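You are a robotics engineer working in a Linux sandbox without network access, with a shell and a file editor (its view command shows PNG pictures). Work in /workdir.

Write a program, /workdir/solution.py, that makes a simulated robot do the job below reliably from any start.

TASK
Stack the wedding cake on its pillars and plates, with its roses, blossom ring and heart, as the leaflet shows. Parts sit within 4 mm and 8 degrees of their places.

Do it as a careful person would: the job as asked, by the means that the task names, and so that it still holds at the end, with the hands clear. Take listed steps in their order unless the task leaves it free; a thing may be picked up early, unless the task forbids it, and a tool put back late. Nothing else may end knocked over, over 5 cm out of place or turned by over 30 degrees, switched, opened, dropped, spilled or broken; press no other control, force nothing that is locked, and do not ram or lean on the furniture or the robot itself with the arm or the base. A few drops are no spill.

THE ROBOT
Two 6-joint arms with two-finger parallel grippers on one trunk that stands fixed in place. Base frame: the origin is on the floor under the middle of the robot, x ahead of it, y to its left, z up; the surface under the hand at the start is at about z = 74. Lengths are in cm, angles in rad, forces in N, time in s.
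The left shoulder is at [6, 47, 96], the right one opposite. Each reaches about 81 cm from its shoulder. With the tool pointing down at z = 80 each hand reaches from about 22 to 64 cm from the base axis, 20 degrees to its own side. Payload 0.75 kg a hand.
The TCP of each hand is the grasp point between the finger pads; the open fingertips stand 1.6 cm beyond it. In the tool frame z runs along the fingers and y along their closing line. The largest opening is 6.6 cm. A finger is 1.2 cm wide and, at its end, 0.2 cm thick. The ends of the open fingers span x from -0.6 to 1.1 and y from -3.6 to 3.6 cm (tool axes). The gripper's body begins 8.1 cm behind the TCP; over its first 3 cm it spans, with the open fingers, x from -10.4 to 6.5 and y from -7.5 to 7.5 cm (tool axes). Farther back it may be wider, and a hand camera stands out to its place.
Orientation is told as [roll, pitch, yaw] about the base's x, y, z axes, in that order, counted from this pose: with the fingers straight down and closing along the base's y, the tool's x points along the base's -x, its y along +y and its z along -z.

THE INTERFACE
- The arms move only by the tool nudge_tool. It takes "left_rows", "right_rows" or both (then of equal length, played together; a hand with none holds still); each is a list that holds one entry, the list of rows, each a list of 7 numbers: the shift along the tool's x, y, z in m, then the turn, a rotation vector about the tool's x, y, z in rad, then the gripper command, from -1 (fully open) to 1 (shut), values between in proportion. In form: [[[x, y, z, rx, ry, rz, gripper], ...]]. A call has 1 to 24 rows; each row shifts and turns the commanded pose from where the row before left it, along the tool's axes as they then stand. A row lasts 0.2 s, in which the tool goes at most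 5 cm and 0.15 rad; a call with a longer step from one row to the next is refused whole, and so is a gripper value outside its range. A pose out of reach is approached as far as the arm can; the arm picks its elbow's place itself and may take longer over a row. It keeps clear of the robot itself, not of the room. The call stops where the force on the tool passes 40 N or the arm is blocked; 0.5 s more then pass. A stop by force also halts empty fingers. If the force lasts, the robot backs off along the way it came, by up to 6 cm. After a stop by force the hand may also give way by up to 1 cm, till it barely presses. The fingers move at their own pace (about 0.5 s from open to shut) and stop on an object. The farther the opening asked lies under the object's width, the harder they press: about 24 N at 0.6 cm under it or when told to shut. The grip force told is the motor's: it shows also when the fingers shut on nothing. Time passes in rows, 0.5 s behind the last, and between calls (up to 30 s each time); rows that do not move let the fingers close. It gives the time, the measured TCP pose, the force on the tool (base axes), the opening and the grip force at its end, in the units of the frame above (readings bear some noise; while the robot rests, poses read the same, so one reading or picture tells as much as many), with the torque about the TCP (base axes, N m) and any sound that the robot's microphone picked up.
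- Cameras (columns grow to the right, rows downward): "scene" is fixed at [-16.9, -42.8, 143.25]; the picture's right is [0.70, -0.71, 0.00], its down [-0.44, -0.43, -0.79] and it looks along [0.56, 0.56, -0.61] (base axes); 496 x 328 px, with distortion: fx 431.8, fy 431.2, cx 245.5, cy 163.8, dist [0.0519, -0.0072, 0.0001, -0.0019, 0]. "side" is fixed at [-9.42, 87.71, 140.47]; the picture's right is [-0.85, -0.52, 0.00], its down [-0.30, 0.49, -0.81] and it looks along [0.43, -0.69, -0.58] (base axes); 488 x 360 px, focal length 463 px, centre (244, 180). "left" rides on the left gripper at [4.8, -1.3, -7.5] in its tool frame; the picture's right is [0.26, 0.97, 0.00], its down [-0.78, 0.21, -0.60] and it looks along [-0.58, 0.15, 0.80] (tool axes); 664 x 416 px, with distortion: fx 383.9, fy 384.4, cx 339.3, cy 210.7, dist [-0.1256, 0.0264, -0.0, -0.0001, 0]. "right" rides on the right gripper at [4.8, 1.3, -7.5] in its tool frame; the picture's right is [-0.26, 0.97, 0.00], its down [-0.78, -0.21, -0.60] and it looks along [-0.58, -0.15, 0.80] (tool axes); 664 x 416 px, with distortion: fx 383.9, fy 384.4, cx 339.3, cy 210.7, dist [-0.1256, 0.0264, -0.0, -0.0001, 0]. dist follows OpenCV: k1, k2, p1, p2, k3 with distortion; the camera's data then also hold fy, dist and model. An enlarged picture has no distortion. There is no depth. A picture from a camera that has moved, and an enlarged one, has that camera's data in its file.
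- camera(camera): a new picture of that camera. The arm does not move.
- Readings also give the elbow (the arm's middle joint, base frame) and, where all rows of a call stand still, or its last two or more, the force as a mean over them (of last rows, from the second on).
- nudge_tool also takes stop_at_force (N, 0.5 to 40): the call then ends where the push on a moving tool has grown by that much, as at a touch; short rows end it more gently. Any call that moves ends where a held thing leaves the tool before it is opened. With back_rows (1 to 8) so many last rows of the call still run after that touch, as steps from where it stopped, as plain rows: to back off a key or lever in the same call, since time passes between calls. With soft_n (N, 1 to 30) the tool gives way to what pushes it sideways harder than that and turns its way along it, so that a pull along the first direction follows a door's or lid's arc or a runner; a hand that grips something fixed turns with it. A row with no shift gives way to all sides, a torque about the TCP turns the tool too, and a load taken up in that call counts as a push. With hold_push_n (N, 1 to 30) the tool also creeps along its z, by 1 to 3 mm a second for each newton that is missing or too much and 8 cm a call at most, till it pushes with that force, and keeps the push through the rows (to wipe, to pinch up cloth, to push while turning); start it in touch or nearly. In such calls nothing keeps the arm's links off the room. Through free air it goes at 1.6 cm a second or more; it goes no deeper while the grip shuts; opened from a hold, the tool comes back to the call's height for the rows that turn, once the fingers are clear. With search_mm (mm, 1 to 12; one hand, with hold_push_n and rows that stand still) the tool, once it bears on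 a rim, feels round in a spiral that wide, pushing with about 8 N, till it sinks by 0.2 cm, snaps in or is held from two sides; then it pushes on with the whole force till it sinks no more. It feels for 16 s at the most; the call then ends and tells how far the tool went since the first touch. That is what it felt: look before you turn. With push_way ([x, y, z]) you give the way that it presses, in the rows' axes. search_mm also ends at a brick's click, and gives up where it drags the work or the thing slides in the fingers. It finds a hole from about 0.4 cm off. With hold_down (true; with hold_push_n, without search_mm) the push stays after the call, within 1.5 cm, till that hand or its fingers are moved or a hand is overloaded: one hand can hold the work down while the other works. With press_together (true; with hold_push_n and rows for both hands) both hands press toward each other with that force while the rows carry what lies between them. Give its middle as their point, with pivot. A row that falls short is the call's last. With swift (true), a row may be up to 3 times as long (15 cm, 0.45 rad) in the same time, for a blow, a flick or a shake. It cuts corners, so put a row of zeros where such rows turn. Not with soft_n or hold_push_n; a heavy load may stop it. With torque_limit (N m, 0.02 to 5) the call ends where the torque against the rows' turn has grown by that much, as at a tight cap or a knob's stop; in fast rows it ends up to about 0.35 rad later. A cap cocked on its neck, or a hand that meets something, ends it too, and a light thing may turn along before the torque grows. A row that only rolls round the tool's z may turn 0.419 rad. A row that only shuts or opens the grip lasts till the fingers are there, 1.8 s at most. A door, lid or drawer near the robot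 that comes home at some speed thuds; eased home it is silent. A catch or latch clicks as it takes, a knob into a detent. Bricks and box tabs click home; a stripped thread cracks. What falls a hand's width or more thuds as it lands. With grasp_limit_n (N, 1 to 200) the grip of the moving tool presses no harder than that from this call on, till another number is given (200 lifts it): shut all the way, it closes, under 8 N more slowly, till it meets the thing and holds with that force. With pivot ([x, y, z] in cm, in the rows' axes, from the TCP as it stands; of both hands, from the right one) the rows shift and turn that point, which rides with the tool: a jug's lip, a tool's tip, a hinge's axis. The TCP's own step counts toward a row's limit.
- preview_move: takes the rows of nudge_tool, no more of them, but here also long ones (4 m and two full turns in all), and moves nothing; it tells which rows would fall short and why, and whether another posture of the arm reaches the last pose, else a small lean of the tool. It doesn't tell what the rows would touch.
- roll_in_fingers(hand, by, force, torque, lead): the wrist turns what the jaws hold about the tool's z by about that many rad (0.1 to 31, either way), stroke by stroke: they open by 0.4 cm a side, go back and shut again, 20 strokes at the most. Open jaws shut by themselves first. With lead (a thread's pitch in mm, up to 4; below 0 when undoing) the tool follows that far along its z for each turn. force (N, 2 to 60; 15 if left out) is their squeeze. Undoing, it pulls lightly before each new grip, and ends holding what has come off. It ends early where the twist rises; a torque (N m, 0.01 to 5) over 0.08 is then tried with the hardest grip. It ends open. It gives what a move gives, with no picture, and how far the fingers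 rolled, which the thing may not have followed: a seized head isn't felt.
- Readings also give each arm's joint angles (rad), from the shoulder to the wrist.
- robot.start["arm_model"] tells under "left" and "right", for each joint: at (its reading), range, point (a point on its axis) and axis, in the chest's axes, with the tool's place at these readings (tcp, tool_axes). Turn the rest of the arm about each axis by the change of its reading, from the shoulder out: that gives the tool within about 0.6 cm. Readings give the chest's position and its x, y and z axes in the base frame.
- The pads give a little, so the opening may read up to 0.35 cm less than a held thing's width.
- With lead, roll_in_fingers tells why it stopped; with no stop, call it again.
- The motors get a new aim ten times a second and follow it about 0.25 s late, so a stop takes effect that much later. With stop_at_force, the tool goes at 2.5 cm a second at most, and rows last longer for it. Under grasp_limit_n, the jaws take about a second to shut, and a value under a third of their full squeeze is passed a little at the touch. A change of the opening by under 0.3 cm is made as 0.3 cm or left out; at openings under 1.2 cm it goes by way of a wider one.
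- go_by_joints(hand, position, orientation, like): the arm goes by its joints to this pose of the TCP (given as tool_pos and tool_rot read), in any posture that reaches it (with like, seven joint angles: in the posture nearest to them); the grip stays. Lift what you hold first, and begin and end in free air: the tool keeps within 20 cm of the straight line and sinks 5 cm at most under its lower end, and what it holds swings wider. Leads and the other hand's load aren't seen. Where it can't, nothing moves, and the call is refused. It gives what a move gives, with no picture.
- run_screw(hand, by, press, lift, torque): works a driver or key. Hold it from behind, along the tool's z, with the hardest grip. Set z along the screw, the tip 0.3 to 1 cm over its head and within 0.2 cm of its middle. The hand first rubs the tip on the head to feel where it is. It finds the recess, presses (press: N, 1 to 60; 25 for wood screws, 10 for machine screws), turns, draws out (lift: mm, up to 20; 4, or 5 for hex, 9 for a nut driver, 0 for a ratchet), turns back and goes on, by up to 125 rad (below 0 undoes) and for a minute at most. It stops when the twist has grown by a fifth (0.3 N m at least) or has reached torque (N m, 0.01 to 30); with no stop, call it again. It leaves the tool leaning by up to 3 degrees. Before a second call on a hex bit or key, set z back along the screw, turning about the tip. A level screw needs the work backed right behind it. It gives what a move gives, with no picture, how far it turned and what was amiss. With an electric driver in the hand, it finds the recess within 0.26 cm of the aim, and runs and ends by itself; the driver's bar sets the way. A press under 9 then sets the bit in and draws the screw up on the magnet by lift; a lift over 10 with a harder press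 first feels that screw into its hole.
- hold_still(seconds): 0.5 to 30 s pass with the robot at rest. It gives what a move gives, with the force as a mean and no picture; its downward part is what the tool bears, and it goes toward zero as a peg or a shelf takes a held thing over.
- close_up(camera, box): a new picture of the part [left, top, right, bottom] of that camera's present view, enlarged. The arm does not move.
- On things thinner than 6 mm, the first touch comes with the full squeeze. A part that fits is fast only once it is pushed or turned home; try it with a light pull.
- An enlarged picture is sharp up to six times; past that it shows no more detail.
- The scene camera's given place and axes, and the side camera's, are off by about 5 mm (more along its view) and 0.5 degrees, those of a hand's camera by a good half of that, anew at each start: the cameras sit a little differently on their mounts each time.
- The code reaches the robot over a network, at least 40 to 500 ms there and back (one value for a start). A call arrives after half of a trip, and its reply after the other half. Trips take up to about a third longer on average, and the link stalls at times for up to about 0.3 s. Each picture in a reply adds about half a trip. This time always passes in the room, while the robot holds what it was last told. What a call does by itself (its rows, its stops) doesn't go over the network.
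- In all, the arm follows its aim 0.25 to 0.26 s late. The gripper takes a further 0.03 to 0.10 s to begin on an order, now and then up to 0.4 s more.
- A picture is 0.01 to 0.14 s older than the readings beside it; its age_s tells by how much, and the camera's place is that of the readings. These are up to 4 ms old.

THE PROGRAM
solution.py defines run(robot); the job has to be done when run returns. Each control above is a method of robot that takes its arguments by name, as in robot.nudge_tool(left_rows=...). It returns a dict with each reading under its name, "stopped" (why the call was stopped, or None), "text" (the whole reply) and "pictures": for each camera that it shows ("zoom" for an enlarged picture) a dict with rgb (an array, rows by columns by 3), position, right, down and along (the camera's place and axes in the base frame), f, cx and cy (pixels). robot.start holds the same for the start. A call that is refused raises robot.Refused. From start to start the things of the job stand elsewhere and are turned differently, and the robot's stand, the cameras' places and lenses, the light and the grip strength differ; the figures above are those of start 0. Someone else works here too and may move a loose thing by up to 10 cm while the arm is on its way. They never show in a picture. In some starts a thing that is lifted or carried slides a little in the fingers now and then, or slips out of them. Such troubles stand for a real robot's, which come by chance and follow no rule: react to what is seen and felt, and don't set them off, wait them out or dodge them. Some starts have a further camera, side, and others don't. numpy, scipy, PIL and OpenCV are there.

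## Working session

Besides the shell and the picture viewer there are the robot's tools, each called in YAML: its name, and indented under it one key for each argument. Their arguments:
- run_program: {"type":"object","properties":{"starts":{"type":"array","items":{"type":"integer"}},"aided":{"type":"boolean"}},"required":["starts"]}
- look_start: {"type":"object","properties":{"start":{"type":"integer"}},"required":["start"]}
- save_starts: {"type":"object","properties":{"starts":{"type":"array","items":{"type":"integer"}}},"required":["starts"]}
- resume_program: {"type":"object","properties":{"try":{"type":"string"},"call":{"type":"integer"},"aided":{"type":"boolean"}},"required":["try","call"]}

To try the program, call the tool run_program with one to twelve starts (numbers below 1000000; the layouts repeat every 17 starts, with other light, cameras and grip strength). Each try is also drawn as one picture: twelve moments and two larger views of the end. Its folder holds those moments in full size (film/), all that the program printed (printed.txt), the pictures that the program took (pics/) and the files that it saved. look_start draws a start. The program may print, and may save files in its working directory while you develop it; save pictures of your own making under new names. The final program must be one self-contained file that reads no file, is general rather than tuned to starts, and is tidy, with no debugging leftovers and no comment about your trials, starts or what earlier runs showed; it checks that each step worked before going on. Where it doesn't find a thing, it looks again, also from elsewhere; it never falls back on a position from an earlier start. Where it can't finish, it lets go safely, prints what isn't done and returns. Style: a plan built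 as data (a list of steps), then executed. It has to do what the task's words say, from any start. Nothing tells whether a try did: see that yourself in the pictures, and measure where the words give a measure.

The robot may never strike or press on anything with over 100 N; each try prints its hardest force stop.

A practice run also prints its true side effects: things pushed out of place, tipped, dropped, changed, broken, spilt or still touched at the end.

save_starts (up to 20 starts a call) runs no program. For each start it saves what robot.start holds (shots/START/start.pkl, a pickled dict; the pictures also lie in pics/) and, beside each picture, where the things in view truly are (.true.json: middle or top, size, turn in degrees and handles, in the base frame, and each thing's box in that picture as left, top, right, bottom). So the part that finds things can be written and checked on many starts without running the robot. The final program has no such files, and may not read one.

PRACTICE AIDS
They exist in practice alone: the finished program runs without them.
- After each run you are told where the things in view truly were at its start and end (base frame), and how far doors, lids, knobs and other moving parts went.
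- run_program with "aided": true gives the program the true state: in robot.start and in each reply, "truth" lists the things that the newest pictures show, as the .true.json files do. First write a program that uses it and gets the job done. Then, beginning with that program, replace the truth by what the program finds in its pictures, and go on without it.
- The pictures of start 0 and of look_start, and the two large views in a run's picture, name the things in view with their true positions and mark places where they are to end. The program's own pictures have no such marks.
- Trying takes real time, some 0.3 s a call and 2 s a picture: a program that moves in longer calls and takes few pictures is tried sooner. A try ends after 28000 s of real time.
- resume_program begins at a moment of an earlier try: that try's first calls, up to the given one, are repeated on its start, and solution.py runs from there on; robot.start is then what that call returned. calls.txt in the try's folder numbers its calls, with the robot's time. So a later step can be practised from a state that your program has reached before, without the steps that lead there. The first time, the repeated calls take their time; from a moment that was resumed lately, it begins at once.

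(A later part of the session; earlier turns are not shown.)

```bash
cd /workdir; cat > solution.py <<'E'
import numpy as np, time
from PIL import Image
def run(robot):
    print([m for m in dir(robot) if not m.startswith('_')])
    def cu(cam,box,name):
        t=time.time()
        r=robot.close_up(camera=cam,box=box)
        p=r['pictures']['zoom']
        print(name,time.time()-t,{k:(v if k!='rgb' else v.shape) for k,v in p.items()})
        print(r['text'])
        Image.fromarray(p['rgb']).save(name+'.png')
    cu('side',[0,0,200,210],'leaf_all')
    cu('side',[0,40,100,130],'leaf_a')
    cu('side',[70,0,170,90],'leaf_b')
    cu('side',[30,110,130,200],'leaf_c')
    cu('side',[100,70,200,160],'leaf_d')
    cu('scene',[50,90,230,200],'ltray')
    cu('scene',[240,170,420,320],'rtray')
    cu('scene',[175,140,285,230],'cake')
    r=robot.nudge_tool(left_rows=[[[0,0,-0.02,0,0,0,-1]]*3],right_rows=[[[0,0,-0.02,0,0,0,-1]]*3])
    print(r['text'],r['pictures'].keys(), r.keys())
    r=robot.camera(camera='left')
    print(r['text'],r['pictures'].keys(), r.keys())
    r=robot.preview_move(left_rows=[[[0,0,-0.2,0,0,0,-1]]*3])
    print(r)
E
```

```text
(no output)
```

run_program:
  starts: [2]
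  aided: true

```text
start 2: the program ran to its end; ended at 4 s after 11 calls; force stops 0; side effects: none; picture: runs/002_start2/film.png
truly, at the start (base frame, cm): bottom cake tier middle [36.7, 5.1, 78.1], turned -91.0 degrees; pink sugar rose middle [52.0, 21.5, 75.0], turned 179.0 degrees; pink sugar rose middle [35.6, -11.3, 76.4], turned -90.0 degrees; pink sugar rose middle [35.8, 26.8, 76.4], turned -90.0 degrees; pink sugar rose middle [35.6, -16.5, 76.4], turned -90.0 degrees; red sugar rose middle [30.2, 21.5, 76.6], turned -90.0 degrees; long pillar middle [46.0, 21.6, 77.9], turned -90.0 degrees; long pillar middle [44.5, -10.6, 77.9], turned 173.0 degrees; long pillar middle [46.0, 26.8, 77.9], turned -90.0 degrees; long pillar middle [45.3, -14.5, 77.9], turned -97.0 degrees; large separator plate middle [33.2, -27.1, 76.5], turned -90.0 degrees; middle cake tier middle [46.2, 38.1, 78.0], turned 168.0 degrees; red sugar rose middle [30.0, -11.3, 76.6], turned -90.0 degrees; short pillar middle [41.0, 21.6, 77.1], turned -90.0 degrees; short pillar middle [40.8, -11.3, 77.1], turned -90.0 degrees; short pillar middle [41.0, 25.3, 77.1], turned -117.0 degrees
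truly, at the end (base frame, cm): bottom cake tier middle [36.7, 5.1, 78.1], turned -91.0 degrees; pink sugar rose middle [52.0, 21.5, 75.0], turned 179.0 degrees; pink sugar rose middle [35.6, -11.3, 76.4], turned -90.0 degrees; pink sugar rose middle [35.8, 26.8, 76.4], turned -90.0 degrees; pink sugar rose middle [35.6, -16.5, 76.4], turned -90.0 degrees; red sugar rose middle [30.2, 21.5, 76.6], turned -90.0 degrees; long pillar middle [46.0, 21.6, 77.9], turned -90.0 degrees; long pillar middle [44.5, -10.6, 77.9], turned 173.0 degrees; long pillar middle [46.0, 26.8, 77.9], turned -90.0 degrees; long pillar middle [45.3, -14.5, 77.9], turned -97.0 degrees; large separator plate middle [33.2, -27.1, 76.5], turned -90.0 degrees; middle cake tier middle [46.2, 38.1, 78.0], turned 168.0 degrees; red sugar rose middle [30.0, -11.3, 76.6], turned -90.0 degrees; short pillar middle [41.0, 21.6, 77.1], turned -90.0 degrees; short pillar middle [40.8, -11.3, 77.1], turned -90.0 degrees; short pillar middle [41.0, 25.3, 77.1], turned -117.0 degrees
end (1 is at the shoulder); short by 14.2 cm and 0.0 rad; no clear posture reaches the last pose from here)', 'left hand would fall short': 'row 1, 2, 3 (row 1: joint 5 at its end (1 is at the shoulder); short by 14.2 cm and 0.0 rad; no clear posture reaches the last pose from here)', 'truth': [{'name': 'bottom cake tier', 'centre': [36.7, 5.1, 78.1], 'size': [22.4, 22.4, 8.3], 'yaw': -91.0, 'tilt': 0, 'foot_top_z': [74.0, 82.3]}, {'name': 'pink sugar rose', 'centre': [52.0, 21.5, 75.0], 'size': [3.0, 2.8, 3.1], 'yaw': 179.0, 'tilt': 56, 'foot_top_z': [72.5, 77.4]}, {'name': 'pink sugar rose', 'centre': [35.6, -11.3, 76.4], 'size': [3.0, 2.8, 3.1], 'yaw': -90.0, 'tilt': 0, 'foot_top_z': [74.8, 78.0]}, {'name': 'pink sugar rose',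 'centre': [35.8, 26.8, 76.4], 'size': [3.0, 2.8, 3.1], 'yaw': -90.0, 'tilt': 0, 'foot_top_z': [74.8, 78.0]}, {'name': 'pink sugar rose', 'centre': [35.6, -16.5, 76.4], 'size': [3.0, 2.8, 3.1], 'yaw': -90.0, 'tilt': 0, 'foot_top_z': [74.8, 78.0]}, {'name': 'red sugar rose', 'centre': [30.2, 21.5, 76.6], 'size': [3.6, 3.4, 3.6], 'yaw': -90.0, 'tilt': 0, 'foot_top_z': [74.8, 78.4]}, {'name': 'long pillar', 'centre': [46.0, 21.6, 77.9], 'size': [1.8, 1.8, 6.2], 'yaw': -90.0, 'tilt': 0, 'foot_top_z': [74.8, 81.0]}, {'name': 'long pillar', 'centre': [44.5, -10.6, 77.9], 'size': [1.8, 1.8, 6.2], 'yaw': 173.0, 'tilt': 0, 'foot_top_z': [74.8, 81.0]}, {'name': 'long pillar', 'centre': [46.0, 26.8, 77.9], 'size': [1.8, 1.8, 6.2], 'yaw': -90.0, 'tilt': 0, 'foot_top_z': [74.8, 81.0]}, {'name': 'long pillar', 'centre': [45.3, -14.5, 77.9], 'size': [1.8, 1.8, 6.2], 'yaw': -97.0, 'tilt': 0, 'foot_top_z': [74.8, 81.0]}, {'name': 'large separator plate', 'centre': [33.2, -27.1, 76.5], 'size': [14.4, 14.4, 3.4], 'yaw': -90.0, 'tilt': 0, 'foot_top_z': [74.8, 78.2]}, {'name': 'middle cake tier', 'centre': [46.2, 38.1, 78.0], 'size': [12.4, 12.4, 6.4], 'yaw': 168.0, 'tilt': 0, 'foot_top_z': [74.8, 81.2]}, {'name': 'red sugar rose', 'centre': [30.0, -11.3, 76.6], 'size': [3.6, 3.4, 3.6], 'yaw': -90.0, 'tilt': 0, 'foot_top_z': [74.8, 78.4]}, {'name': 'short pillar', 'centre': [41.0, 21.6, 77.1], 'size': [1.8, 1.8, 4.6], 'yaw': -90.0, 'tilt': 0, 'foot_top_z': [74.8, 79.4]}, {'name': 'short pillar', 'centre': [40.8, -11.3, 77.1], 'size': [1.8, 1.8, 4.6], 'yaw': -90.0, 'tilt': 0, 'foot_top_z': [74.8, 79.4]}, {'name': 'short pillar', 'centre': [41.0, 25.3, 77.1], 'size': [1.8, 1.8, 4.6], 'yaw': -117.0, 'tilt': 0, 'foot_top_z': [74.8, 79.4]}], 'pictures': {}}
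```

```bash
cd /workdir; ls -R runs/002_start2 | head -60; cut -c1-400 runs/002_start2/printed.txt | head -120; cat runs/002_start2/calls.txt
```

```text
runs/002_start2:
cake.png
calls.txt
film
film.png
leaf_a.png
leaf_all.png
leaf_b.png
leaf_c.png
leaf_d.png
ltray.png
pics
printed.txt
rtray.png
solution.py

runs/002_start2/film:
00_0s.png
01_0s.png
02_0s.png
03_0s.png
04_0s.png
05_0s.png
06_4s.png
07_4s.png
08_4s.png
09_4s.png
10_4s.png
11_4s.png

runs/002_start2/pics:
000_left.json
000_left.png
000_right.json
000_right.png
000_scene.json
000_scene.png
000_side.json
000_side.png
001_zoom.json
001_zoom.png
002_zoom.json
002_zoom.png
003_zoom.json
003_zoom.png
004_zoom.json
004_zoom.png
005_zoom.json
005_zoom.png
006_zoom.json
006_zoom.png
007_zoom.json
007_zoom.png
008_zoom.json
008_zoom.png
010_left.json
010_left.png
['Refused', 'start']
leaf_all 0.6435935497283936 {'position': array([  3.26,  75.1 , 140.75]), 'right': array([-0.9259, -0.3778,  0.    ]), 'down': array([-0.2484,  0.6087, -0.7535]), 'along': array([ 0.2847, -0.6977, -0.6574]), 'f': 779.5, 'cx': 418.3, 'cy': 308.6, 'age_s': 0.094, 'rgb': (360, 488, 3)}
1.71 times; it has an f, cx and cy of its own
leaf_a 0.330519437789917 {'position': array([  3.26,  75.1 , 140.75]), 'right': array([-0.9259, -0.3778,  0.    ]), 'down': array([-0.2484,  0.6087, -0.7535]), 'along': array([ 0.2847, -0.6977, -0.6574]), 'f': 1818.9, 'cx': 976.0, 'cy': 560.0, 'age_s': 0.113, 'rgb': (360, 488, 3)}
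4.00 times; it has an f, cx and cy of its own
leaf_b 0.32070350646972656 {'position': array([  3.26,  75.1 , 140.75]), 'right': array([-0.9259, -0.3778,  0.    ]), 'down': array([-0.2484,  0.6087, -0.7535]), 'along': array([ 0.2847, -0.6977, -0.6574]), 'f': 1818.9, 'cx': 740.0, 'cy': 720.0, 'age_s': 0.085, 'rgb': (360, 488, 3)}
4.00 times; it has an f, cx and cy of its own
leaf_c 0.3269212245941162 {'position': array([  3.26,  75.1 , 140.75]), 'right': array([-0.9259, -0.3778,  0.    ]), 'down': array([-0.2484,  0.6087, -0.7535]), 'along': array([ 0.2847, -0.6977, -0.6574]), 'f': 1818.9, 'cx': 900.0, 'cy': 280.0, 'age_s': 0.081, 'rgb': (360, 488, 3)}
4.00 times; it has an f, cx and cy of its own
leaf_d 0.35796093940734863 {'position': array([  3.26,  75.1 , 140.75]), 'right': array([-0.9259, -0.3778,  0.    ]), 'down': array([-0.2484,  0.6087, -0.7535]), 'along': array([ 0.2847, -0.6977, -0.6574]), 'f': 1818.9, 'cx': 620.0, 'cy': 440.0, 'age_s': 0.11, 'rgb': (360, 488, 3)}
4.00 times; it has an f, cx and cy of its own
ltray 0.4334547519683838 {'position': array([-22.66, -46.57, 140.78]), 'right': array([ 0.6204, -0.7843,  0.    ]), 'down': array([-0.4624, -0.3658, -0.8077]), 'along': array([ 0.6335,  0.5011, -0.5896]), 'f': 1210.1, 'cx': 539.0, 'cy': 214.5, 'age_s': 0.098, 'rgb': (324, 496, 3)}
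2.79 times; it has an f, cx and cy of its own
rtray 0.3541109561920166 {'position': array([-22.66, -46.57, 140.78]), 'right': array([ 0.6204, -0.7843,  0.    ]), 'down': array([-0.4624, -0.3658, -0.8077]), 'along': array([ 0.6335,  0.5011, -0.5896]), 'f': 942.2, 'cx': 65.2, 'cy': -13.5, 'age_s': 0.093, 'rgb': (324, 496, 3)}
2.17 times; it has an f, cx and cy of its own
cake 0.36745262145996094 {'position': array([-22.66, -46.57, 140.78]), 'right': array([ 0.6204, -0.7843,  0.    ]), 'down': array([-0.4624, -0.3658, -0.8077]), 'along': array([ 0.6335,  0.5011, -0.5896]), 'f': 1561.9, 'cx': 303.5, 'cy': 85.7, 'age_s': 0.099, 'rgb': (324, 496, 3)}
3.60 times; it has an f, cx and cy of its own
t: 3.2
left_tool_pos: [33.08, 12.66, 111.3]
left_tool_rot: [0.004, 0.002, -0.002]
left_force: [-12.0, 14.8, -12.6]
left_ft_torque: [-0.31, -0.25, -0.02]
left_gripper_width: 6.59
left_gripper_force: 0.0
left_joint angles: [0.904, 0.319, 0.0, 0.958, 0.0, 1.868, 0.902]
left_elbow: [15.3, 35.19, 122.61]
right_tool_pos: [36.71, -19.97, 107.91]
right_tool_rot: [-0.009, 0.009, 0.0]
right_force: [-11.0, -11.4, -10.0]
right_ft_torque: [0.36, -0.26, 0.06]
right_gripper_width: 6.59
right_gripper_force: 0.1
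right_joint angles: [0.723, 0.185, 0.0, 1.271, 0.0, 1.7, 0.721]
right_elbow: [14.5, -39.5, 124.4]
left joints allow a turn about the tool's z of: [3.84, -2.094]
right joints allow a turn about the tool's z of: [2.269, -3.665]
chest position: [0.01, 0.01, 96.0]
chest axes: [[1.0, 0.0, 0.0], [0.0, 1.0, 0.0], [0.0, 0.0, 1.0]] dict_keys([]) dict_keys(['stopped', 'text', 't', 'left_tool_pos', 'left_tool_rot', 'left_force', 'left_ft_torque', 'left_gripper_width', 'left_gripper_force', 'left_joint angles', 'left_elbow', 'right_tool_pos', 'right_tool_rot', 'right_force', 'right_ft_torque', 'right_gripper_width', 'right_gripper_force', 'right_joint angles', 'rig
taken dict_keys(['left']) dict_keys(['stopped', 'text', 'taken', 'truth', 'pictures'])
{'stopped': None, 'text': 'left hand would fall short: row 1, 2, 3 (row 1: joint 5 at its end (1 is at the shoulder); short by 14.2 cm and 0.0 rad; no clear posture reaches the last pose from here)', 'left hand would fall short': 'row 1, 2, 3 (row 1: joint 5 at its end (1 is at the shoulder); short by 14.2 cm and 0.0 rad; no clear posture reaches the last pose from here)', 'truth': [{'name': 'bott
1 0.1 s close_up
2 0.3 s close_up
3 0.6 s close_up
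4 0.8 s close_up
5 1.0 s close_up
6 1.2 s close_up
7 1.5 s close_up
8 1.7 s close_up
9 3.2 s nudge_tool
10 3.3 s camera
11 3.5 s preview_move
```

View /workdir/runs/002_start2/leaf_all.png

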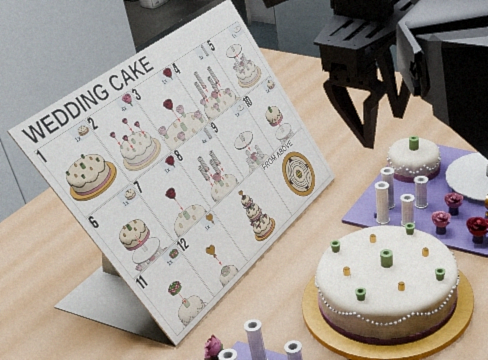

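```bash
cd /workdir; cat > mont.py <<'E'
import sys
from PIL import Image
def mont(files,out,cols=2,scale=1.0):
    ims=[Image.open(f).convert('RGB') if isinstance(f,str) else f for f in files]
    ims=[i.resize((int(i.width*scale),int(i.height*scale)),Image.LANCZOS) for i in ims]
    W=max(i.width for i in ims);H=max(i.height for i in ims)
    M=Image.new('RGB',(W*cols,H*((len(ims)+cols-1)//cols)))
    for k,i in enumerate(ims): M.paste(i,(k%cols*W,k//cols*H))
    M.save(out)
if __name__=='__main__':
    mont(sys.argv[4:],sys.argv[1],int(sys.argv[2]),float(sys.argv[3]))
E
R=runs/002_start2; python3 mont.py view/a.png 2 1.5 $R/ltray.png $R/rtray.png $R/cake.png $R/pics/010_left.png
```

```text
(no output)
```

View /workdir/view/a.png

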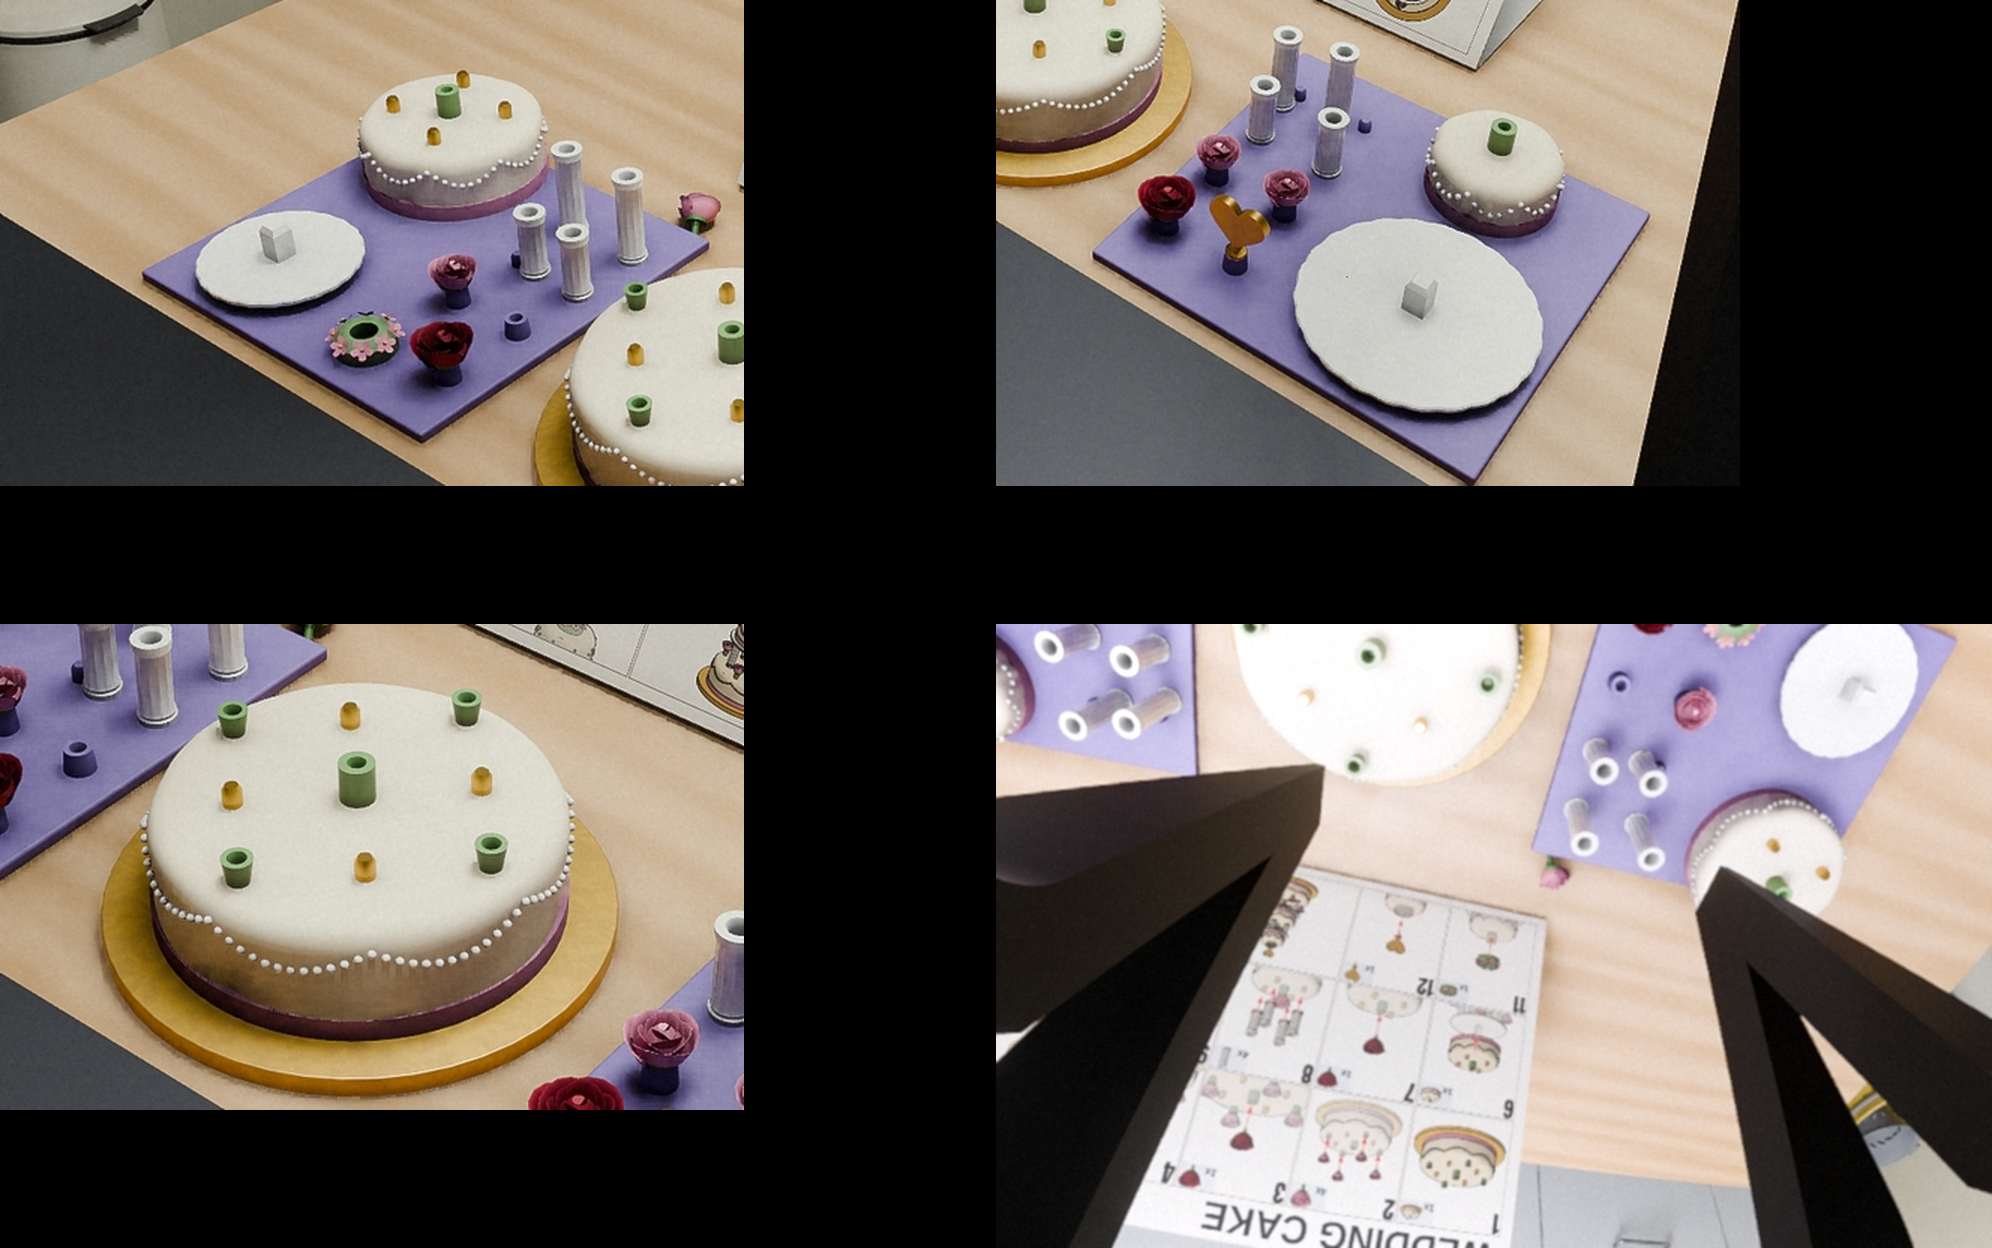

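```bash
cd /workdir; cat > base.py <<'E'
import numpy as np, time, pickle
from PIL import Image
from scipy.spatial.transform import Rotation as Rot
R0=np.diag([-1.,1,-1])
def rmat(rpy): return Rot.from_euler('xyz',rpy).as_matrix()@R0
def pose(r,h): return np.array(r[h+'_tool_pos'],float), rmat(r[h+'_tool_rot'])
def rows_to(p0,Ra,p1,Rb,g,step=3.0,rstep=0.12):
    rv=Rot.from_matrix(Ra.T@Rb).as_rotvec()
    n=int(max(1,np.ceil(np.linalg.norm(p1-p0)/step),np.ceil(np.linalg.norm(rv)/rstep)))
    rows=[];R=Ra
    for i in range(n):
        d=R.T@(p1-p0)/n/100
        rows.append([*map(float,d),*map(float,rv/n),float(g)])
        R=R@Rot.from_rotvec(rv/n).as_matrix()
    return rows
class Arms:
    def __init__(s,robot):
        s.robot=robot; s.r=robot.start
        s.cmd={h:pose(s.r,h) for h in ('left','right')}
        s.g={'left':-1,'right':-1}
    def go(s,h,p,R=None,g=None,step=3.0,rstep=0.12,**kw):
        p=np.array(p,float)
        if R is None: R=s.cmd[h][1]
        if g is not None: s.g[h]=g
        rows=rows_to(*s.cmd[h],p,R,s.g[h],step,rstep)
        while rows:
            s.r=s.robot.nudge_tool(**{h+'_rows':[rows[:24]]},**kw); rows=rows[24:]
        s.cmd[h]=(p,R)
        m,Rm=pose(s.r,h)
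        print(h,'cmd',p.round(2),'err',(m-p).round(2),'rot err',np.degrees(Rot.from_matrix(Rm@R.T).as_rotvec()).round(2),'F',s.r[h+'_force'],'w',s.r[h+'_gripper_width'],s.r['stopped'],'t',s.r['t'])
        return s.r
E
cat base.py > solution.py; cat >> solution.py <<'E'
def run(robot):
    A=Arms(robot)
    def cu(cam,box,name,rot=True):
        r=robot.close_up(camera=cam,box=box)
        p=r['pictures']['zoom']
        Image.fromarray(p['rgb'][::-1,::-1] if rot else p['rgb']).save(name+'.png')
    A.go('left',[33,40,106],R0)
    k=0
    for y in (20,9,-2):
        A.go('right',[34,y,104],rmat([0,-0.45,0.2]))
        r=robot.camera(camera='right')
        cu('right',[190,0,490,188],f'l{k}a')
        cu('right',[190,150,490,338],f'l{k}b')
        k+=1
E
```

```text
(no output)
```

run_program:
  starts: [0]

```text
start 0: the program ran to its end; ended at 11 s after 13 calls; force stops 0; side effects: none; picture: runs/003_start0/film.png
truly, at the start (base frame, cm): bottom cake tier middle [37.1, 14.5, 78.1], turned -87.0 degrees; pink sugar rose middle [35.8, 31.8, 76.4], turned -88.0 degrees; pink sugar rose middle [35.6, -1.3, 76.4], turned -90.0 degrees; pink sugar rose middle [35.6, 37.0, 76.4], turned -88.0 degrees; pink sugar rose middle [35.6, -6.5, 76.4], turned -90.0 degrees; red sugar rose middle [30.2, 31.5, 76.6], turned -88.0 degrees; long pillar middle [46.0, 32.1, 77.9], turned -88.0 degrees; long pillar middle [48.4, -0.2, 77.9], turned 175.0 degrees; long pillar middle [46.3, 40.7, 77.9], turned 49.0 degrees; long pillar middle [47.2, -8.6, 77.9], turned 80.0 degrees; large separator plate middle [33.2, -17.1, 76.5], turned -90.0 degrees; middle cake tier middle [47.0, 53.5, 78.0], turned -52.0 degrees; red sugar rose middle [30.0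, -1.3, 76.6], turned -90.0 degrees; short pillar middle [41.0, 32.0, 77.1], turned -88.0 degrees; short pillar middle [40.8, -1.3, 77.1], turned -90.0 degrees; short pillar middle [40.8, 37.1, 77.1], turned -88.0 degrees
truly, at the end (base frame, cm): bottom cake tier middle [37.1, 14.5, 78.1], turned -87.0 degrees; pink sugar rose middle [35.8, 31.8, 76.4], turned -88.0 degrees; pink sugar rose middle [35.6, -1.3, 76.4], turned -90.0 degrees; pink sugar rose middle [35.6, 37.0, 76.4], turned -88.0 degrees; pink sugar rose middle [35.6, -6.5, 76.4], turned -90.0 degrees; red sugar rose middle [30.2, 31.5, 76.6], turned -88.0 degrees; long pillar middle [46.0, 32.1, 77.9], turned -88.0 degrees; long pillar middle [48.4, -0.2, 77.9], turned 175.0 degrees; long pillar middle [46.3, 40.7, 77.9], turned 49.0 degrees; long pillar middle [47.2, -8.6, 77.9], turned 80.0 degrees; large separator plate middle [33.2, -17.1, 76.5], turned -90.0 degrees; middle cake tier middle [47.0, 53.5, 78.0], turned -52.0 degrees; red sugar rose middle [30.0, -1.3, 76.6], turned -90.0 degrees; short pillar middle [41.0, 32.0, 77.1], turned -88.0 degrees; short pillar middle [40.8, -1.3, 77.1], turned -90.0 degrees; short pillar middle [40.8, 37.1, 77.1], turned -88.0 degrees
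left cmd [ 33.  40. 106.] err [ 0.54  0.14 -0.25] rot err [0.   0.57 0.  ] F [13.0, -3.9, 4.5] w 6.6 None t 1.7
right cmd [ 34.  20. 104.] err [  0.42 -18.47  -1.04] rot err [-1.57 16.74 -7.42] F [-5.3, -12.3, -1.9] w 6.6 None t 3.6
right cmd [ 34.   9. 104.] err [ -0.92 -18.03  -1.92] rot err [-3.15 17.45 -7.62] F [10.1, 18.0, 4.8] w 6.6 None t 6.8
right cmd [ 34.  -2. 104.] err [ -2.35 -17.96  -0.66] rot err [-2.55 17.53 -7.44] F [9.7, 12.6, 4.3] w 6.6 None t 9.8
```

```bash
cd /workdir; R=runs/003_start0; python3 mont.py view/a.png 2 1 $R/l0a.png $R/l0b.png $R/l1a.png $R/l1b.png $R/pics/003_right.png; cat $R/calls.txt
```

```text
1 1.7 s nudge_tool
2 3.6 s nudge_tool
3 3.9 s camera
4 4.3 s close_up
5 4.8 s close_up
6 6.8 s nudge_tool
7 7.0 s camera
8 7.5 s close_up
9 8.0 s close_up
10 9.8 s nudge_tool
11 10.2 s camera
12 10.6 s close_up
13 11.1 s close_up
```

View /workdir/view/a.png

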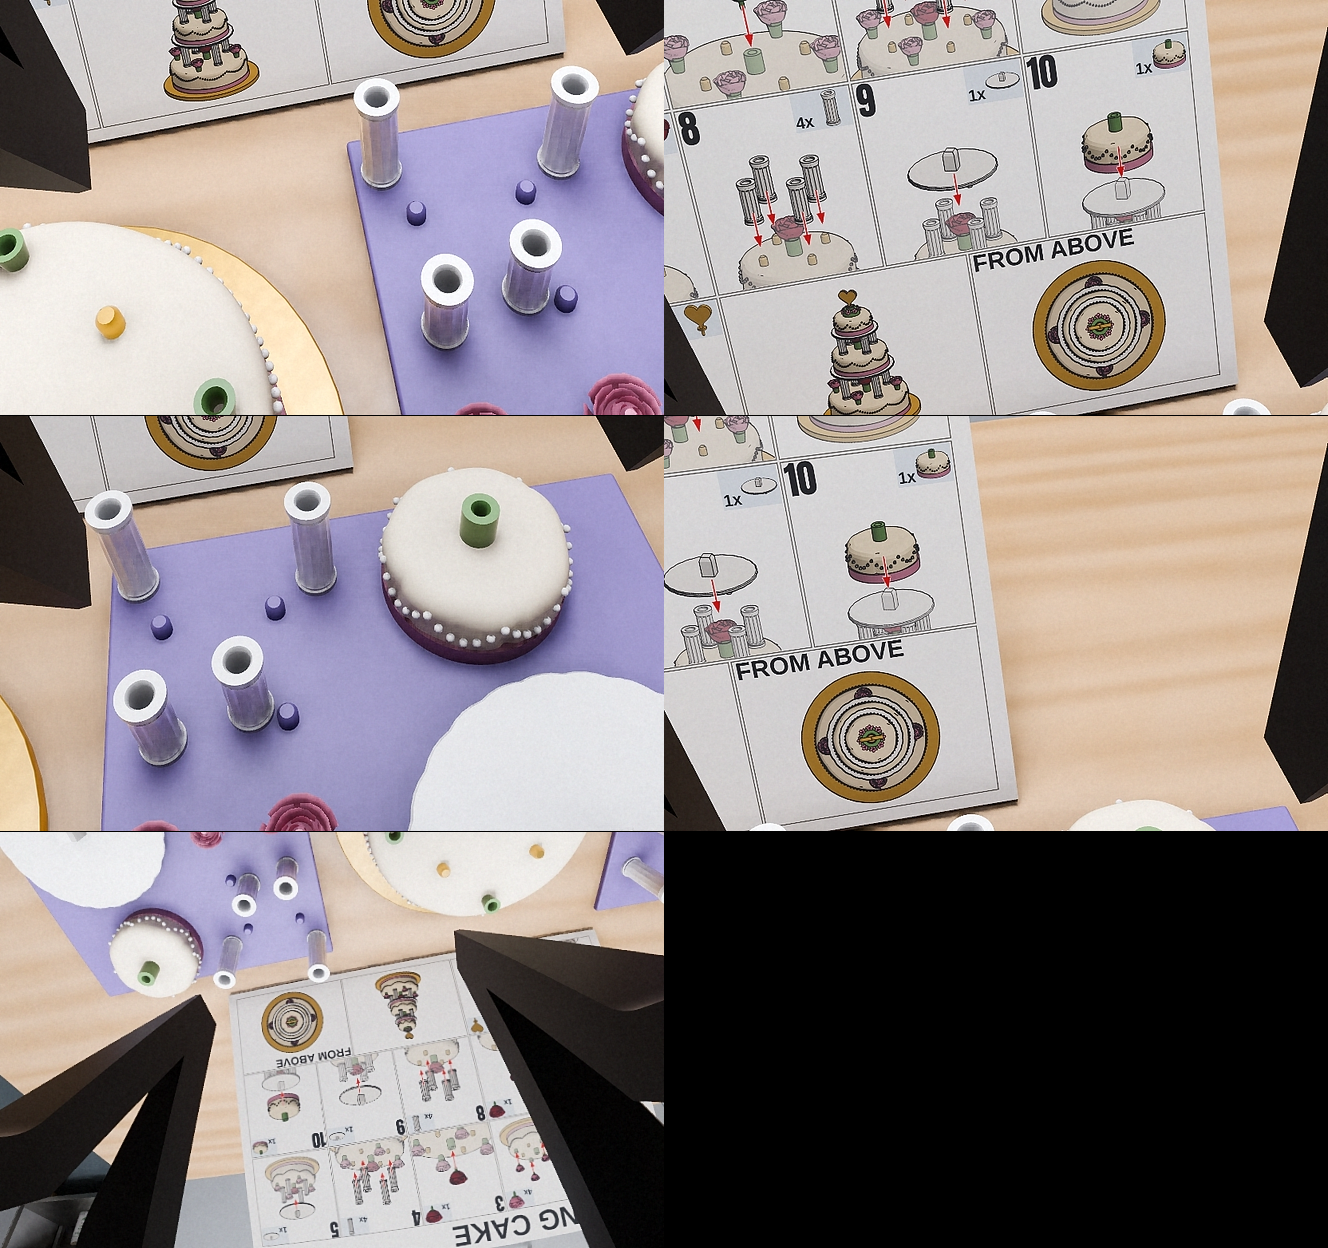

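```bash
cd /workdir; cat > t1.py <<'E'
from base import *
np.set_printoptions(precision=3,suppress=True,linewidth=200)
for s in range(17):
    d=pickle.load(open(f'shots/{s}/start.pkl','rb'))
    print(s,list(d['pictures']),d['chest position'],d['chest axes'][0], d['left_tool_pos'],d['right_tool_pos'])
    for h in ('left','right'):
        p,R=pose(d,h);c=d['pictures'][h]
        print('   ',h,R.T@(c['position']-p),R.T@c['along'],R.T@c['right'],c['f'],c.get('fy'),c['cx'],c['cy'],c.get('dist'),c['rgb'].shape,d['arm_model'][h]['point'][1])
    c=d['pictures']['scene'];print('    scene',c['position'],c['f'],c.get('dist'))
E
python3 t1.py
```

```text
0 ['scene', 'right', 'left', 'side'] [0.02, 0.01, 95.99] [1.0, -0.0002, 0.0] [35.54, 27.62, 104.76] [34.51, -7.77, 101.7]
    left [ 4.829 -1.298 -7.386] [-0.576  0.154  0.803] [ 0.258  0.966 -0.   ] 383.9 384.4 339.3 210.7 [-0.126  0.026 -0.    -0.     0.   ] (416, 664, 3) [6.0, 47.0, 0.0]
    right [ 4.708  1.287 -7.26 ] [-0.578 -0.152  0.802] [-0.255  0.967 -0.001] 383.9 384.4 339.3 210.7 [-0.126  0.026 -0.    -0.     0.   ] (416, 664, 3) [6.0, -47.0, 0.0]
    scene [-16.9  -42.8  143.25] 431.8 [ 0.052 -0.007  0.    -0.002  0.   ]
1 ['scene', 'right', 'left', 'side'] [0.0, -0.0, 96.0] [1.0, -0.0002, 0.0] [35.98, 21.28, 101.67] [34.06, -9.53, 97.58]
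    left [ 4.804 -1.288 -7.416] [-0.578  0.152  0.802] [0.256 0.967 0.001] 383.9 384.4 339.3 210.7 [-0.126  0.026 -0.    -0.     0.   ] (416, 664, 3) [6.0, 47.0, 0.0]
    right [ 4.781  1.33  -7.252] [-0.577 -0.153  0.802] [-0.256  0.967  0.   ] 383.9 384.4 339.3 210.7 [-0.126  0.026 -0.    -0.     0.   ] (416, 664, 3) [6.0, -47.0, 0.0]
    scene [  9.35  91.73 141.68] 368.7 [ 0.052 -0.007  0.    -0.002  0.   ]
2 ['scene', 'right', 'left', 'side'] [0.01, 0.01, 96.0] [1.0, -0.0002, 0.0] [33.18, 12.53, 104.97] [36.78, -19.94, 101.78]
    left [ 4.829 -1.288 -7.391] [-0.576  0.152  0.803] [0.256 0.967 0.001] 383.9 384.4 339.3 210.7 [-0.126  0.026 -0.    -0.     0.   ] (416, 664, 3) [6.0, 47.0, 0.0]
    right [ 4.825  1.375 -7.24 ] [-0.576 -0.153  0.803] [-0.256  0.967 -0.   ] 383.9 384.4 339.3 210.7 [-0.126  0.026 -0.    -0.     0.   ] (416, 664, 3) [6.0, -47.0, 0.0]
    scene [-22.66 -46.57 140.78] 433.3 [ 0.052 -0.007  0.    -0.002  0.   ]
3 ['scene', 'right', 'left', 'side'] [-0.01, -0.01, 95.99] [1.0, 0.0, 0.0] [32.79, 13.43, 102.2] [26.02, -12.81, 109.33]
    left [ 4.804 -1.263 -7.408] [-0.577  0.153  0.802] [0.258 0.966 0.   ] 383.9 384.4 339.3 210.7 [-0.126  0.026 -0.    -0.     0.   ] (416, 664, 3) [6.0, 47.0, 0.0]
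    right [ 4.874  1.34  -7.291] [-0.576 -0.153  0.803] [-0.256  0.967 -0.   ] 383.9 384.4 339.3 210.7 [-0.126  0.026 -0.    -0.     0.   ] (416, 664, 3) [6.0, -47.0, 0.0]
    scene [ 87.67  47.82 152.26] 370.4 [ 0.052 -0.007  0.    -0.002  0.   ]
4 ['scene', 'right', 'left', 'side'] [0.01, 0.0, 95.99] [1.0, 0.0, 0.0] [30.83, 17.48, 108.5] [34.41, -8.27, 102.68]
    left [ 4.842 -1.263 -7.398] [-0.579  0.152  0.801] [0.256 0.967 0.002] 383.9 384.4 339.3 210.7 [-0.126  0.026 -0.    -0.     0.   ] (416, 664, 3) [6.0, 47.0, 0.0]
    right [ 4.816  1.207 -7.264] [-0.577 -0.154  0.802] [-0.256  0.967  0.001] 383.9 384.4 339.3 210.7 [-0.126  0.026 -0.    -0.     0.   ] (416, 664, 3) [6.0, -47.0, 0.0]
    scene [ 78.83  67.45 140.34] 399.5 [ 0.052 -0.007  0.    -0.002  0.   ]
5 ['scene', 'right', 'left', 'side'] [-0.01, 0.0, 96.0] [1.0, -0.0002, 0.0] [32.95, 13.0, 101.77] [33.37, -11.73, 103.38]
    left [ 4.799 -1.263 -7.398] [-0.577  0.151  0.803] [0.255 0.967 0.   ] 383.9 384.4 339.3 210.7 [-0.126  0.026 -0.    -0.     0.   ] (416, 664, 3) [6.0, 47.0, 0.0]
    right [ 4.866  1.175 -7.267] [-0.578 -0.153  0.802] [-0.258  0.966 -0.001] 383.9 384.4 339.3 210.7 [-0.126  0.026 -0.    -0.     0.   ] (416, 664, 3) [6.0, -47.0, 0.0]
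    scene [-29.82 -55.62 181.66] 433.3 [ 0.052 -0.007  0.    -0.002  0.   ]
6 ['scene', 'right', 'left', 'side'] [-0.01, -0.01, 96.0] [1.0, -0.0002, 0.0] [32.52, 14.1, 104.79] [33.75, -10.55, 97.59]
    left [ 4.794 -1.285 -7.409] [-0.576  0.155  0.803] [ 0.256  0.967 -0.002] 383.9 384.4 339.3 210.7 [-0.126  0.026 -0.    -0.     0.   ] (416, 664, 3) [6.0, 47.0, 0.0]
    right [ 4.923  1.244 -7.257] [-0.578 -0.152  0.802] [-0.257  0.966 -0.002] 383.9 384.4 339.3 210.7 [-0.126  0.026 -0.    -0.     0.   ] (416, 664, 3) [6.0, -47.0, 0.0]
    scene [-21.7  -49.93 137.76] 433.3 [ 0.052 -0.007  0.    -0.002  0.   ]
7 ['scene', 'right', 'left', 'side'] [0.0, -0.02, 96.0] [1.0, 0.0, 0.0] [34.24, 9.0, 102.25] [45.51, -30.05, 100.22]
    left [ 4.829 -1.296 -7.41 ] [-0.576  0.153  0.803] [ 0.256  0.967 -0.001] 383.9 384.4 339.3 210.7 [-0.126  0.026 -0.    -0.     0.   ] (416, 664, 3) [6.0, 47.0, 0.0]
    right [ 4.738  1.235 -7.306] [-0.576 -0.152  0.803] [-0.256  0.967 -0.   ] 383.9 384.4 339.3 210.7 [-0.126  0.026 -0.    -0.     0.   ] (416, 664, 3) [6.0, -47.0, 0.0]
    scene [-23.82 -38.67 156.49] 433.3 [ 0.052 -0.007  0.    -0.002  0.   ]
8 ['scene', 'right', 'left', 'side'] [0.02, -0.0, 95.99] [1.0, -0.0002, 0.0] [35.07, 4.85, 101.28] [38.31, -29.91, 109.8]
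    left [ 4.799 -1.288 -7.401] [-0.576  0.152  0.803] [0.256 0.967 0.001] 383.9 384.4 339.3 210.7 [-0.126  0.026 -0.    -0.     0.   ] (416, 664, 3) [6.0, 47.0, 0.0]
    right [ 4.723  1.353 -7.275] [-0.577 -0.154  0.802] [-0.257  0.966  0.001] 383.9 384.4 339.3 210.7 [-0.126  0.026 -0.    -0.     0.   ] (416, 664, 3) [6.0, -47.0, 0.0]
    scene [ 98.91 -13.72 159.44] 387.4 [ 0.052 -0.007  0.    -0.002  0.   ]
9 ['scene', 'right', 'left', 'side'] [-0.01, -0.01, 95.99] [1.0, -0.0002, 0.0] [31.06, 17.02, 105.98] [34.69, -6.92, 97.5]
    left [ 4.829 -1.288 -7.366] [-0.577  0.154  0.802] [ 0.257  0.966 -0.001] 383.9 384.4 339.3 210.7 [-0.126  0.026 -0.    -0.     0.   ] (416, 664, 3) [6.0, 47.0, 0.0]
    right [ 4.758  1.373 -7.244] [-0.576 -0.152  0.803] [-0.255  0.967  0.   ] 383.9 384.4 339.3 210.7 [-0.126  0.026 -0.    -0.     0.   ] (416, 664, 3) [6.0, -47.0, 0.0]
    scene [ -3.98  89.47 138.57] 433.3 [ 0.052 -0.007  0.    -0.002  0.   ]
10 ['scene', 'right', 'left', 'side'] [0.01, 0.01, 96.0] [1.0, -0.0002, 0.0] [33.49, 11.59, 100.3] [37.65, -18.18, 101.31]
    left [ 4.769 -1.295 -7.41 ] [-0.576  0.155  0.802] [ 0.257  0.966 -0.001] 383.9 384.4 339.3 210.7 [-0.126  0.026 -0.    -0.     0.   ] (416, 664, 3) [6.0, 47.0, 0.0]
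    right [ 4.868  1.289 -7.285] [-0.576 -0.154  0.803] [-0.256  0.967  0.001] 383.9 384.4 339.3 210.7 [-0.126  0.026 -0.    -0.     0.   ] (416, 664, 3) [6.0, -47.0, 0.0]
    scene [ 70.42  80.36 137.61] 365.9 [ 0.052 -0.007  0.    -0.002  0.   ]
11 ['scene', 'right', 'left', 'side'] [0.01, 0.01, 96.0] [1.0, -0.0002, 0.0] [33.24, 12.36, 105.27] [36.23, -20.93, 101.48]
    left [ 4.817 -1.289 -7.402] [-0.576  0.153  0.803] [ 0.256  0.967 -0.   ] 383.9 384.4 339.3 210.7 [-0.126  0.026 -0.    -0.     0.   ] (416, 664, 3) [6.0, 47.0, 0.0]
    right [ 4.765  1.225 -7.259] [-0.577 -0.151  0.803] [-0.255  0.967 -0.001] 383.9 384.4 339.3 210.7 [-0.126  0.026 -0.    -0.     0.   ] (416, 664, 3) [6.0, -47.0, 0.0]
    scene [  0.79 102.54 165.78] 433.3 [ 0.052 -0.007  0.    -0.002  0.   ]
12 ['scene', 'right', 'left', 'side'] [0.01, 0.01, 95.99] [1.0, -0.0002, 0.0] [34.73, 34.47, 101.81] [35.39, 1.01, 97.36]
    left [ 4.842 -1.245 -7.41 ] [-0.579  0.152  0.801] [0.256 0.967 0.002] 383.9 384.4 339.3 210.7 [-0.126  0.026 -0.    -0.     0.   ] (416, 664, 3) [6.0, 47.0, 0.0]
    right [ 4.905  1.268 -7.265] [-0.578 -0.153  0.801] [-0.255  0.967  0.   ] 383.9 384.4 339.3 210.7 [-0.126  0.026 -0.    -0.     0.   ] (416, 664, 3) [6.0, -47.0, 0.0]
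    scene [ 10.8  102.6  140.16] 359.7 [ 0.052 -0.007  0.    -0.002  0.   ]
13 ['scene', 'right', 'left', 'side'] [-0.01, 0.01, 96.01] [1.0, -0.0002, 0.0] [28.06, 7.43, 106.88] [32.92, -13.08, 103.96]
    left [ 4.784 -1.291 -7.392] [-0.577  0.155  0.802] [ 0.256  0.967 -0.003] 383.9 384.4 339.3 210.7 [-0.126  0.026 -0.    -0.     0.   ] (416, 664, 3) [6.0, 47.0, 0.0]
    right [ 4.928  1.319 -7.245] [-0.578 -0.152  0.802] [-0.257  0.966 -0.002] 383.9 384.4 339.3 210.7 [-0.126  0.026 -0.    -0.     0.   ] (416, 664, 3) [6.0, -47.0, 0.0]
    scene [ 71.86  76.86 139.47] 367.5 [ 0.052 -0.007  0.    -0.002  0.   ]
14 ['scene', 'right', 'left', 'side'] [0.01, -0.01, 95.98] [1.0, 0.0, 0.0] [33.24, 12.27, 105.15] [33.07, -12.69, 103.69]
    left [ 4.804 -1.273 -7.419] [-0.577  0.154  0.802] [ 0.258  0.966 -0.   ] 383.9 384.4 339.3 210.7 [-0.126  0.026 -0.    -0.     0.   ] (416, 664, 3) [6.0, 47.0, 0.0]
    right [ 4.876  1.33  -7.271] [-0.578 -0.151  0.802] [-0.255  0.967 -0.001] 383.9 384.4 339.3 210.7 [-0.126  0.026 -0.    -0.     0.   ] (416, 664, 3) [6.0, -47.0, 0.0]
    scene [ 25.3  -96.93 155.53] 433.3 [ 0.052 -0.007  0.    -0.002  0.   ]
15 ['scene', 'right', 'left', 'side'] [0.0, -0.01, 96.0] [1.0, -0.0002, 0.0] [32.79, 13.41, 99.86] [35.88, -21.48, 105.13]
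    left [ 4.797 -1.306 -7.391] [-0.576  0.154  0.803] [ 0.256  0.967 -0.002] 383.9 384.4 339.3 210.7 [-0.126  0.026 -0.    -0.     0.   ] (416, 664, 3) [6.0, 47.0, 0.0]
    right [ 4.841  1.355 -7.239] [-0.575 -0.151  0.804] [-0.255  0.967 -0.001] 383.9 384.4 339.3 210.7 [-0.126  0.026 -0.    -0.     0.   ] (416, 664, 3) [6.0, -47.0, 0.0]
    scene [-17.76 -44.1  151.  ] 433.3 [ 0.052 -0.007  0.    -0.002  0.   ]
16 ['scene', 'right', 'left', 'side'] [0.01, -0.01, 96.0] [1.0, -0.0002, 0.0] [30.97, 17.23, 108.91] [39.39, -13.99, 97.53]
    left [ 4.792 -1.278 -7.396] [-0.576  0.155  0.803] [ 0.257  0.966 -0.002] 383.9 384.4 339.3 210.7 [-0.126  0.026 -0.    -0.     0.   ] (416, 664, 3) [6.0, 47.0, 0.0]
    right [ 4.818  1.35  -7.307] [-0.575 -0.15   0.805] [-0.254  0.967 -0.001] 383.9 384.4 339.3 210.7 [-0.126  0.026 -0.    -0.     0.   ] (416, 664, 3) [6.0, -47.0, 0.0]
    scene [-42.21 -44.13 179.08] 433.3 [ 0.052 -0.007  0.    -0.002  0.   ]
```

look_start:
  start: 1

```text
t: 0.0
left_tool_pos: [35.98, 21.28, 101.67]
left_tool_rot: [0.007, 0.009, -0.002]
left_force: [-0.5, -0.1, -0.1]
left_ft_torque: [-0.02, -0.04, 0.01]
left_gripper_width: 6.6
left_gripper_force: 0.1
left_joint angles: [0.709, 0.134, 0.0, 1.546, 0.0, 1.473, 0.705]
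left_elbow: [13.5, 40.61, 124.92]
right_tool_pos: [34.06, -9.53, 97.58]
right_tool_rot: [-0.011, 0.007, 0.0]
right_force: [0.5, 0.3, 0.7]
right_ft_torque: [-0.05, 0.04, 0.01]
right_gripper_width: 6.6
right_gripper_force: 0.1
right_joint angles: [0.929, 0.405, 0.0, 1.29, 0.0, 1.459, 0.927]
right_elbow: [16.39, -33.21, 121.21]
chest position: [0.0, -0.0, 96.0]
chest axes: [[1.0, -0.0002, 0.0], [0.0002, 1.0, 0.0], [0.0, 0.0, 1.0]]
pictures: runs/004_start1/pics/000_scene.png, runs/004_start1/pics/000_right.png, runs/004_start1/pics/000_left.png, runs/004_start1/pics/000_side.png
```

```bash
cd /workdir; R=runs/004_start1/pics; python3 mont.py view/a.png 2 1.3 $R/000_scene.png $R/000_side.png $R/000_left.png $R/000_right.png
```

```text
(no output)
```

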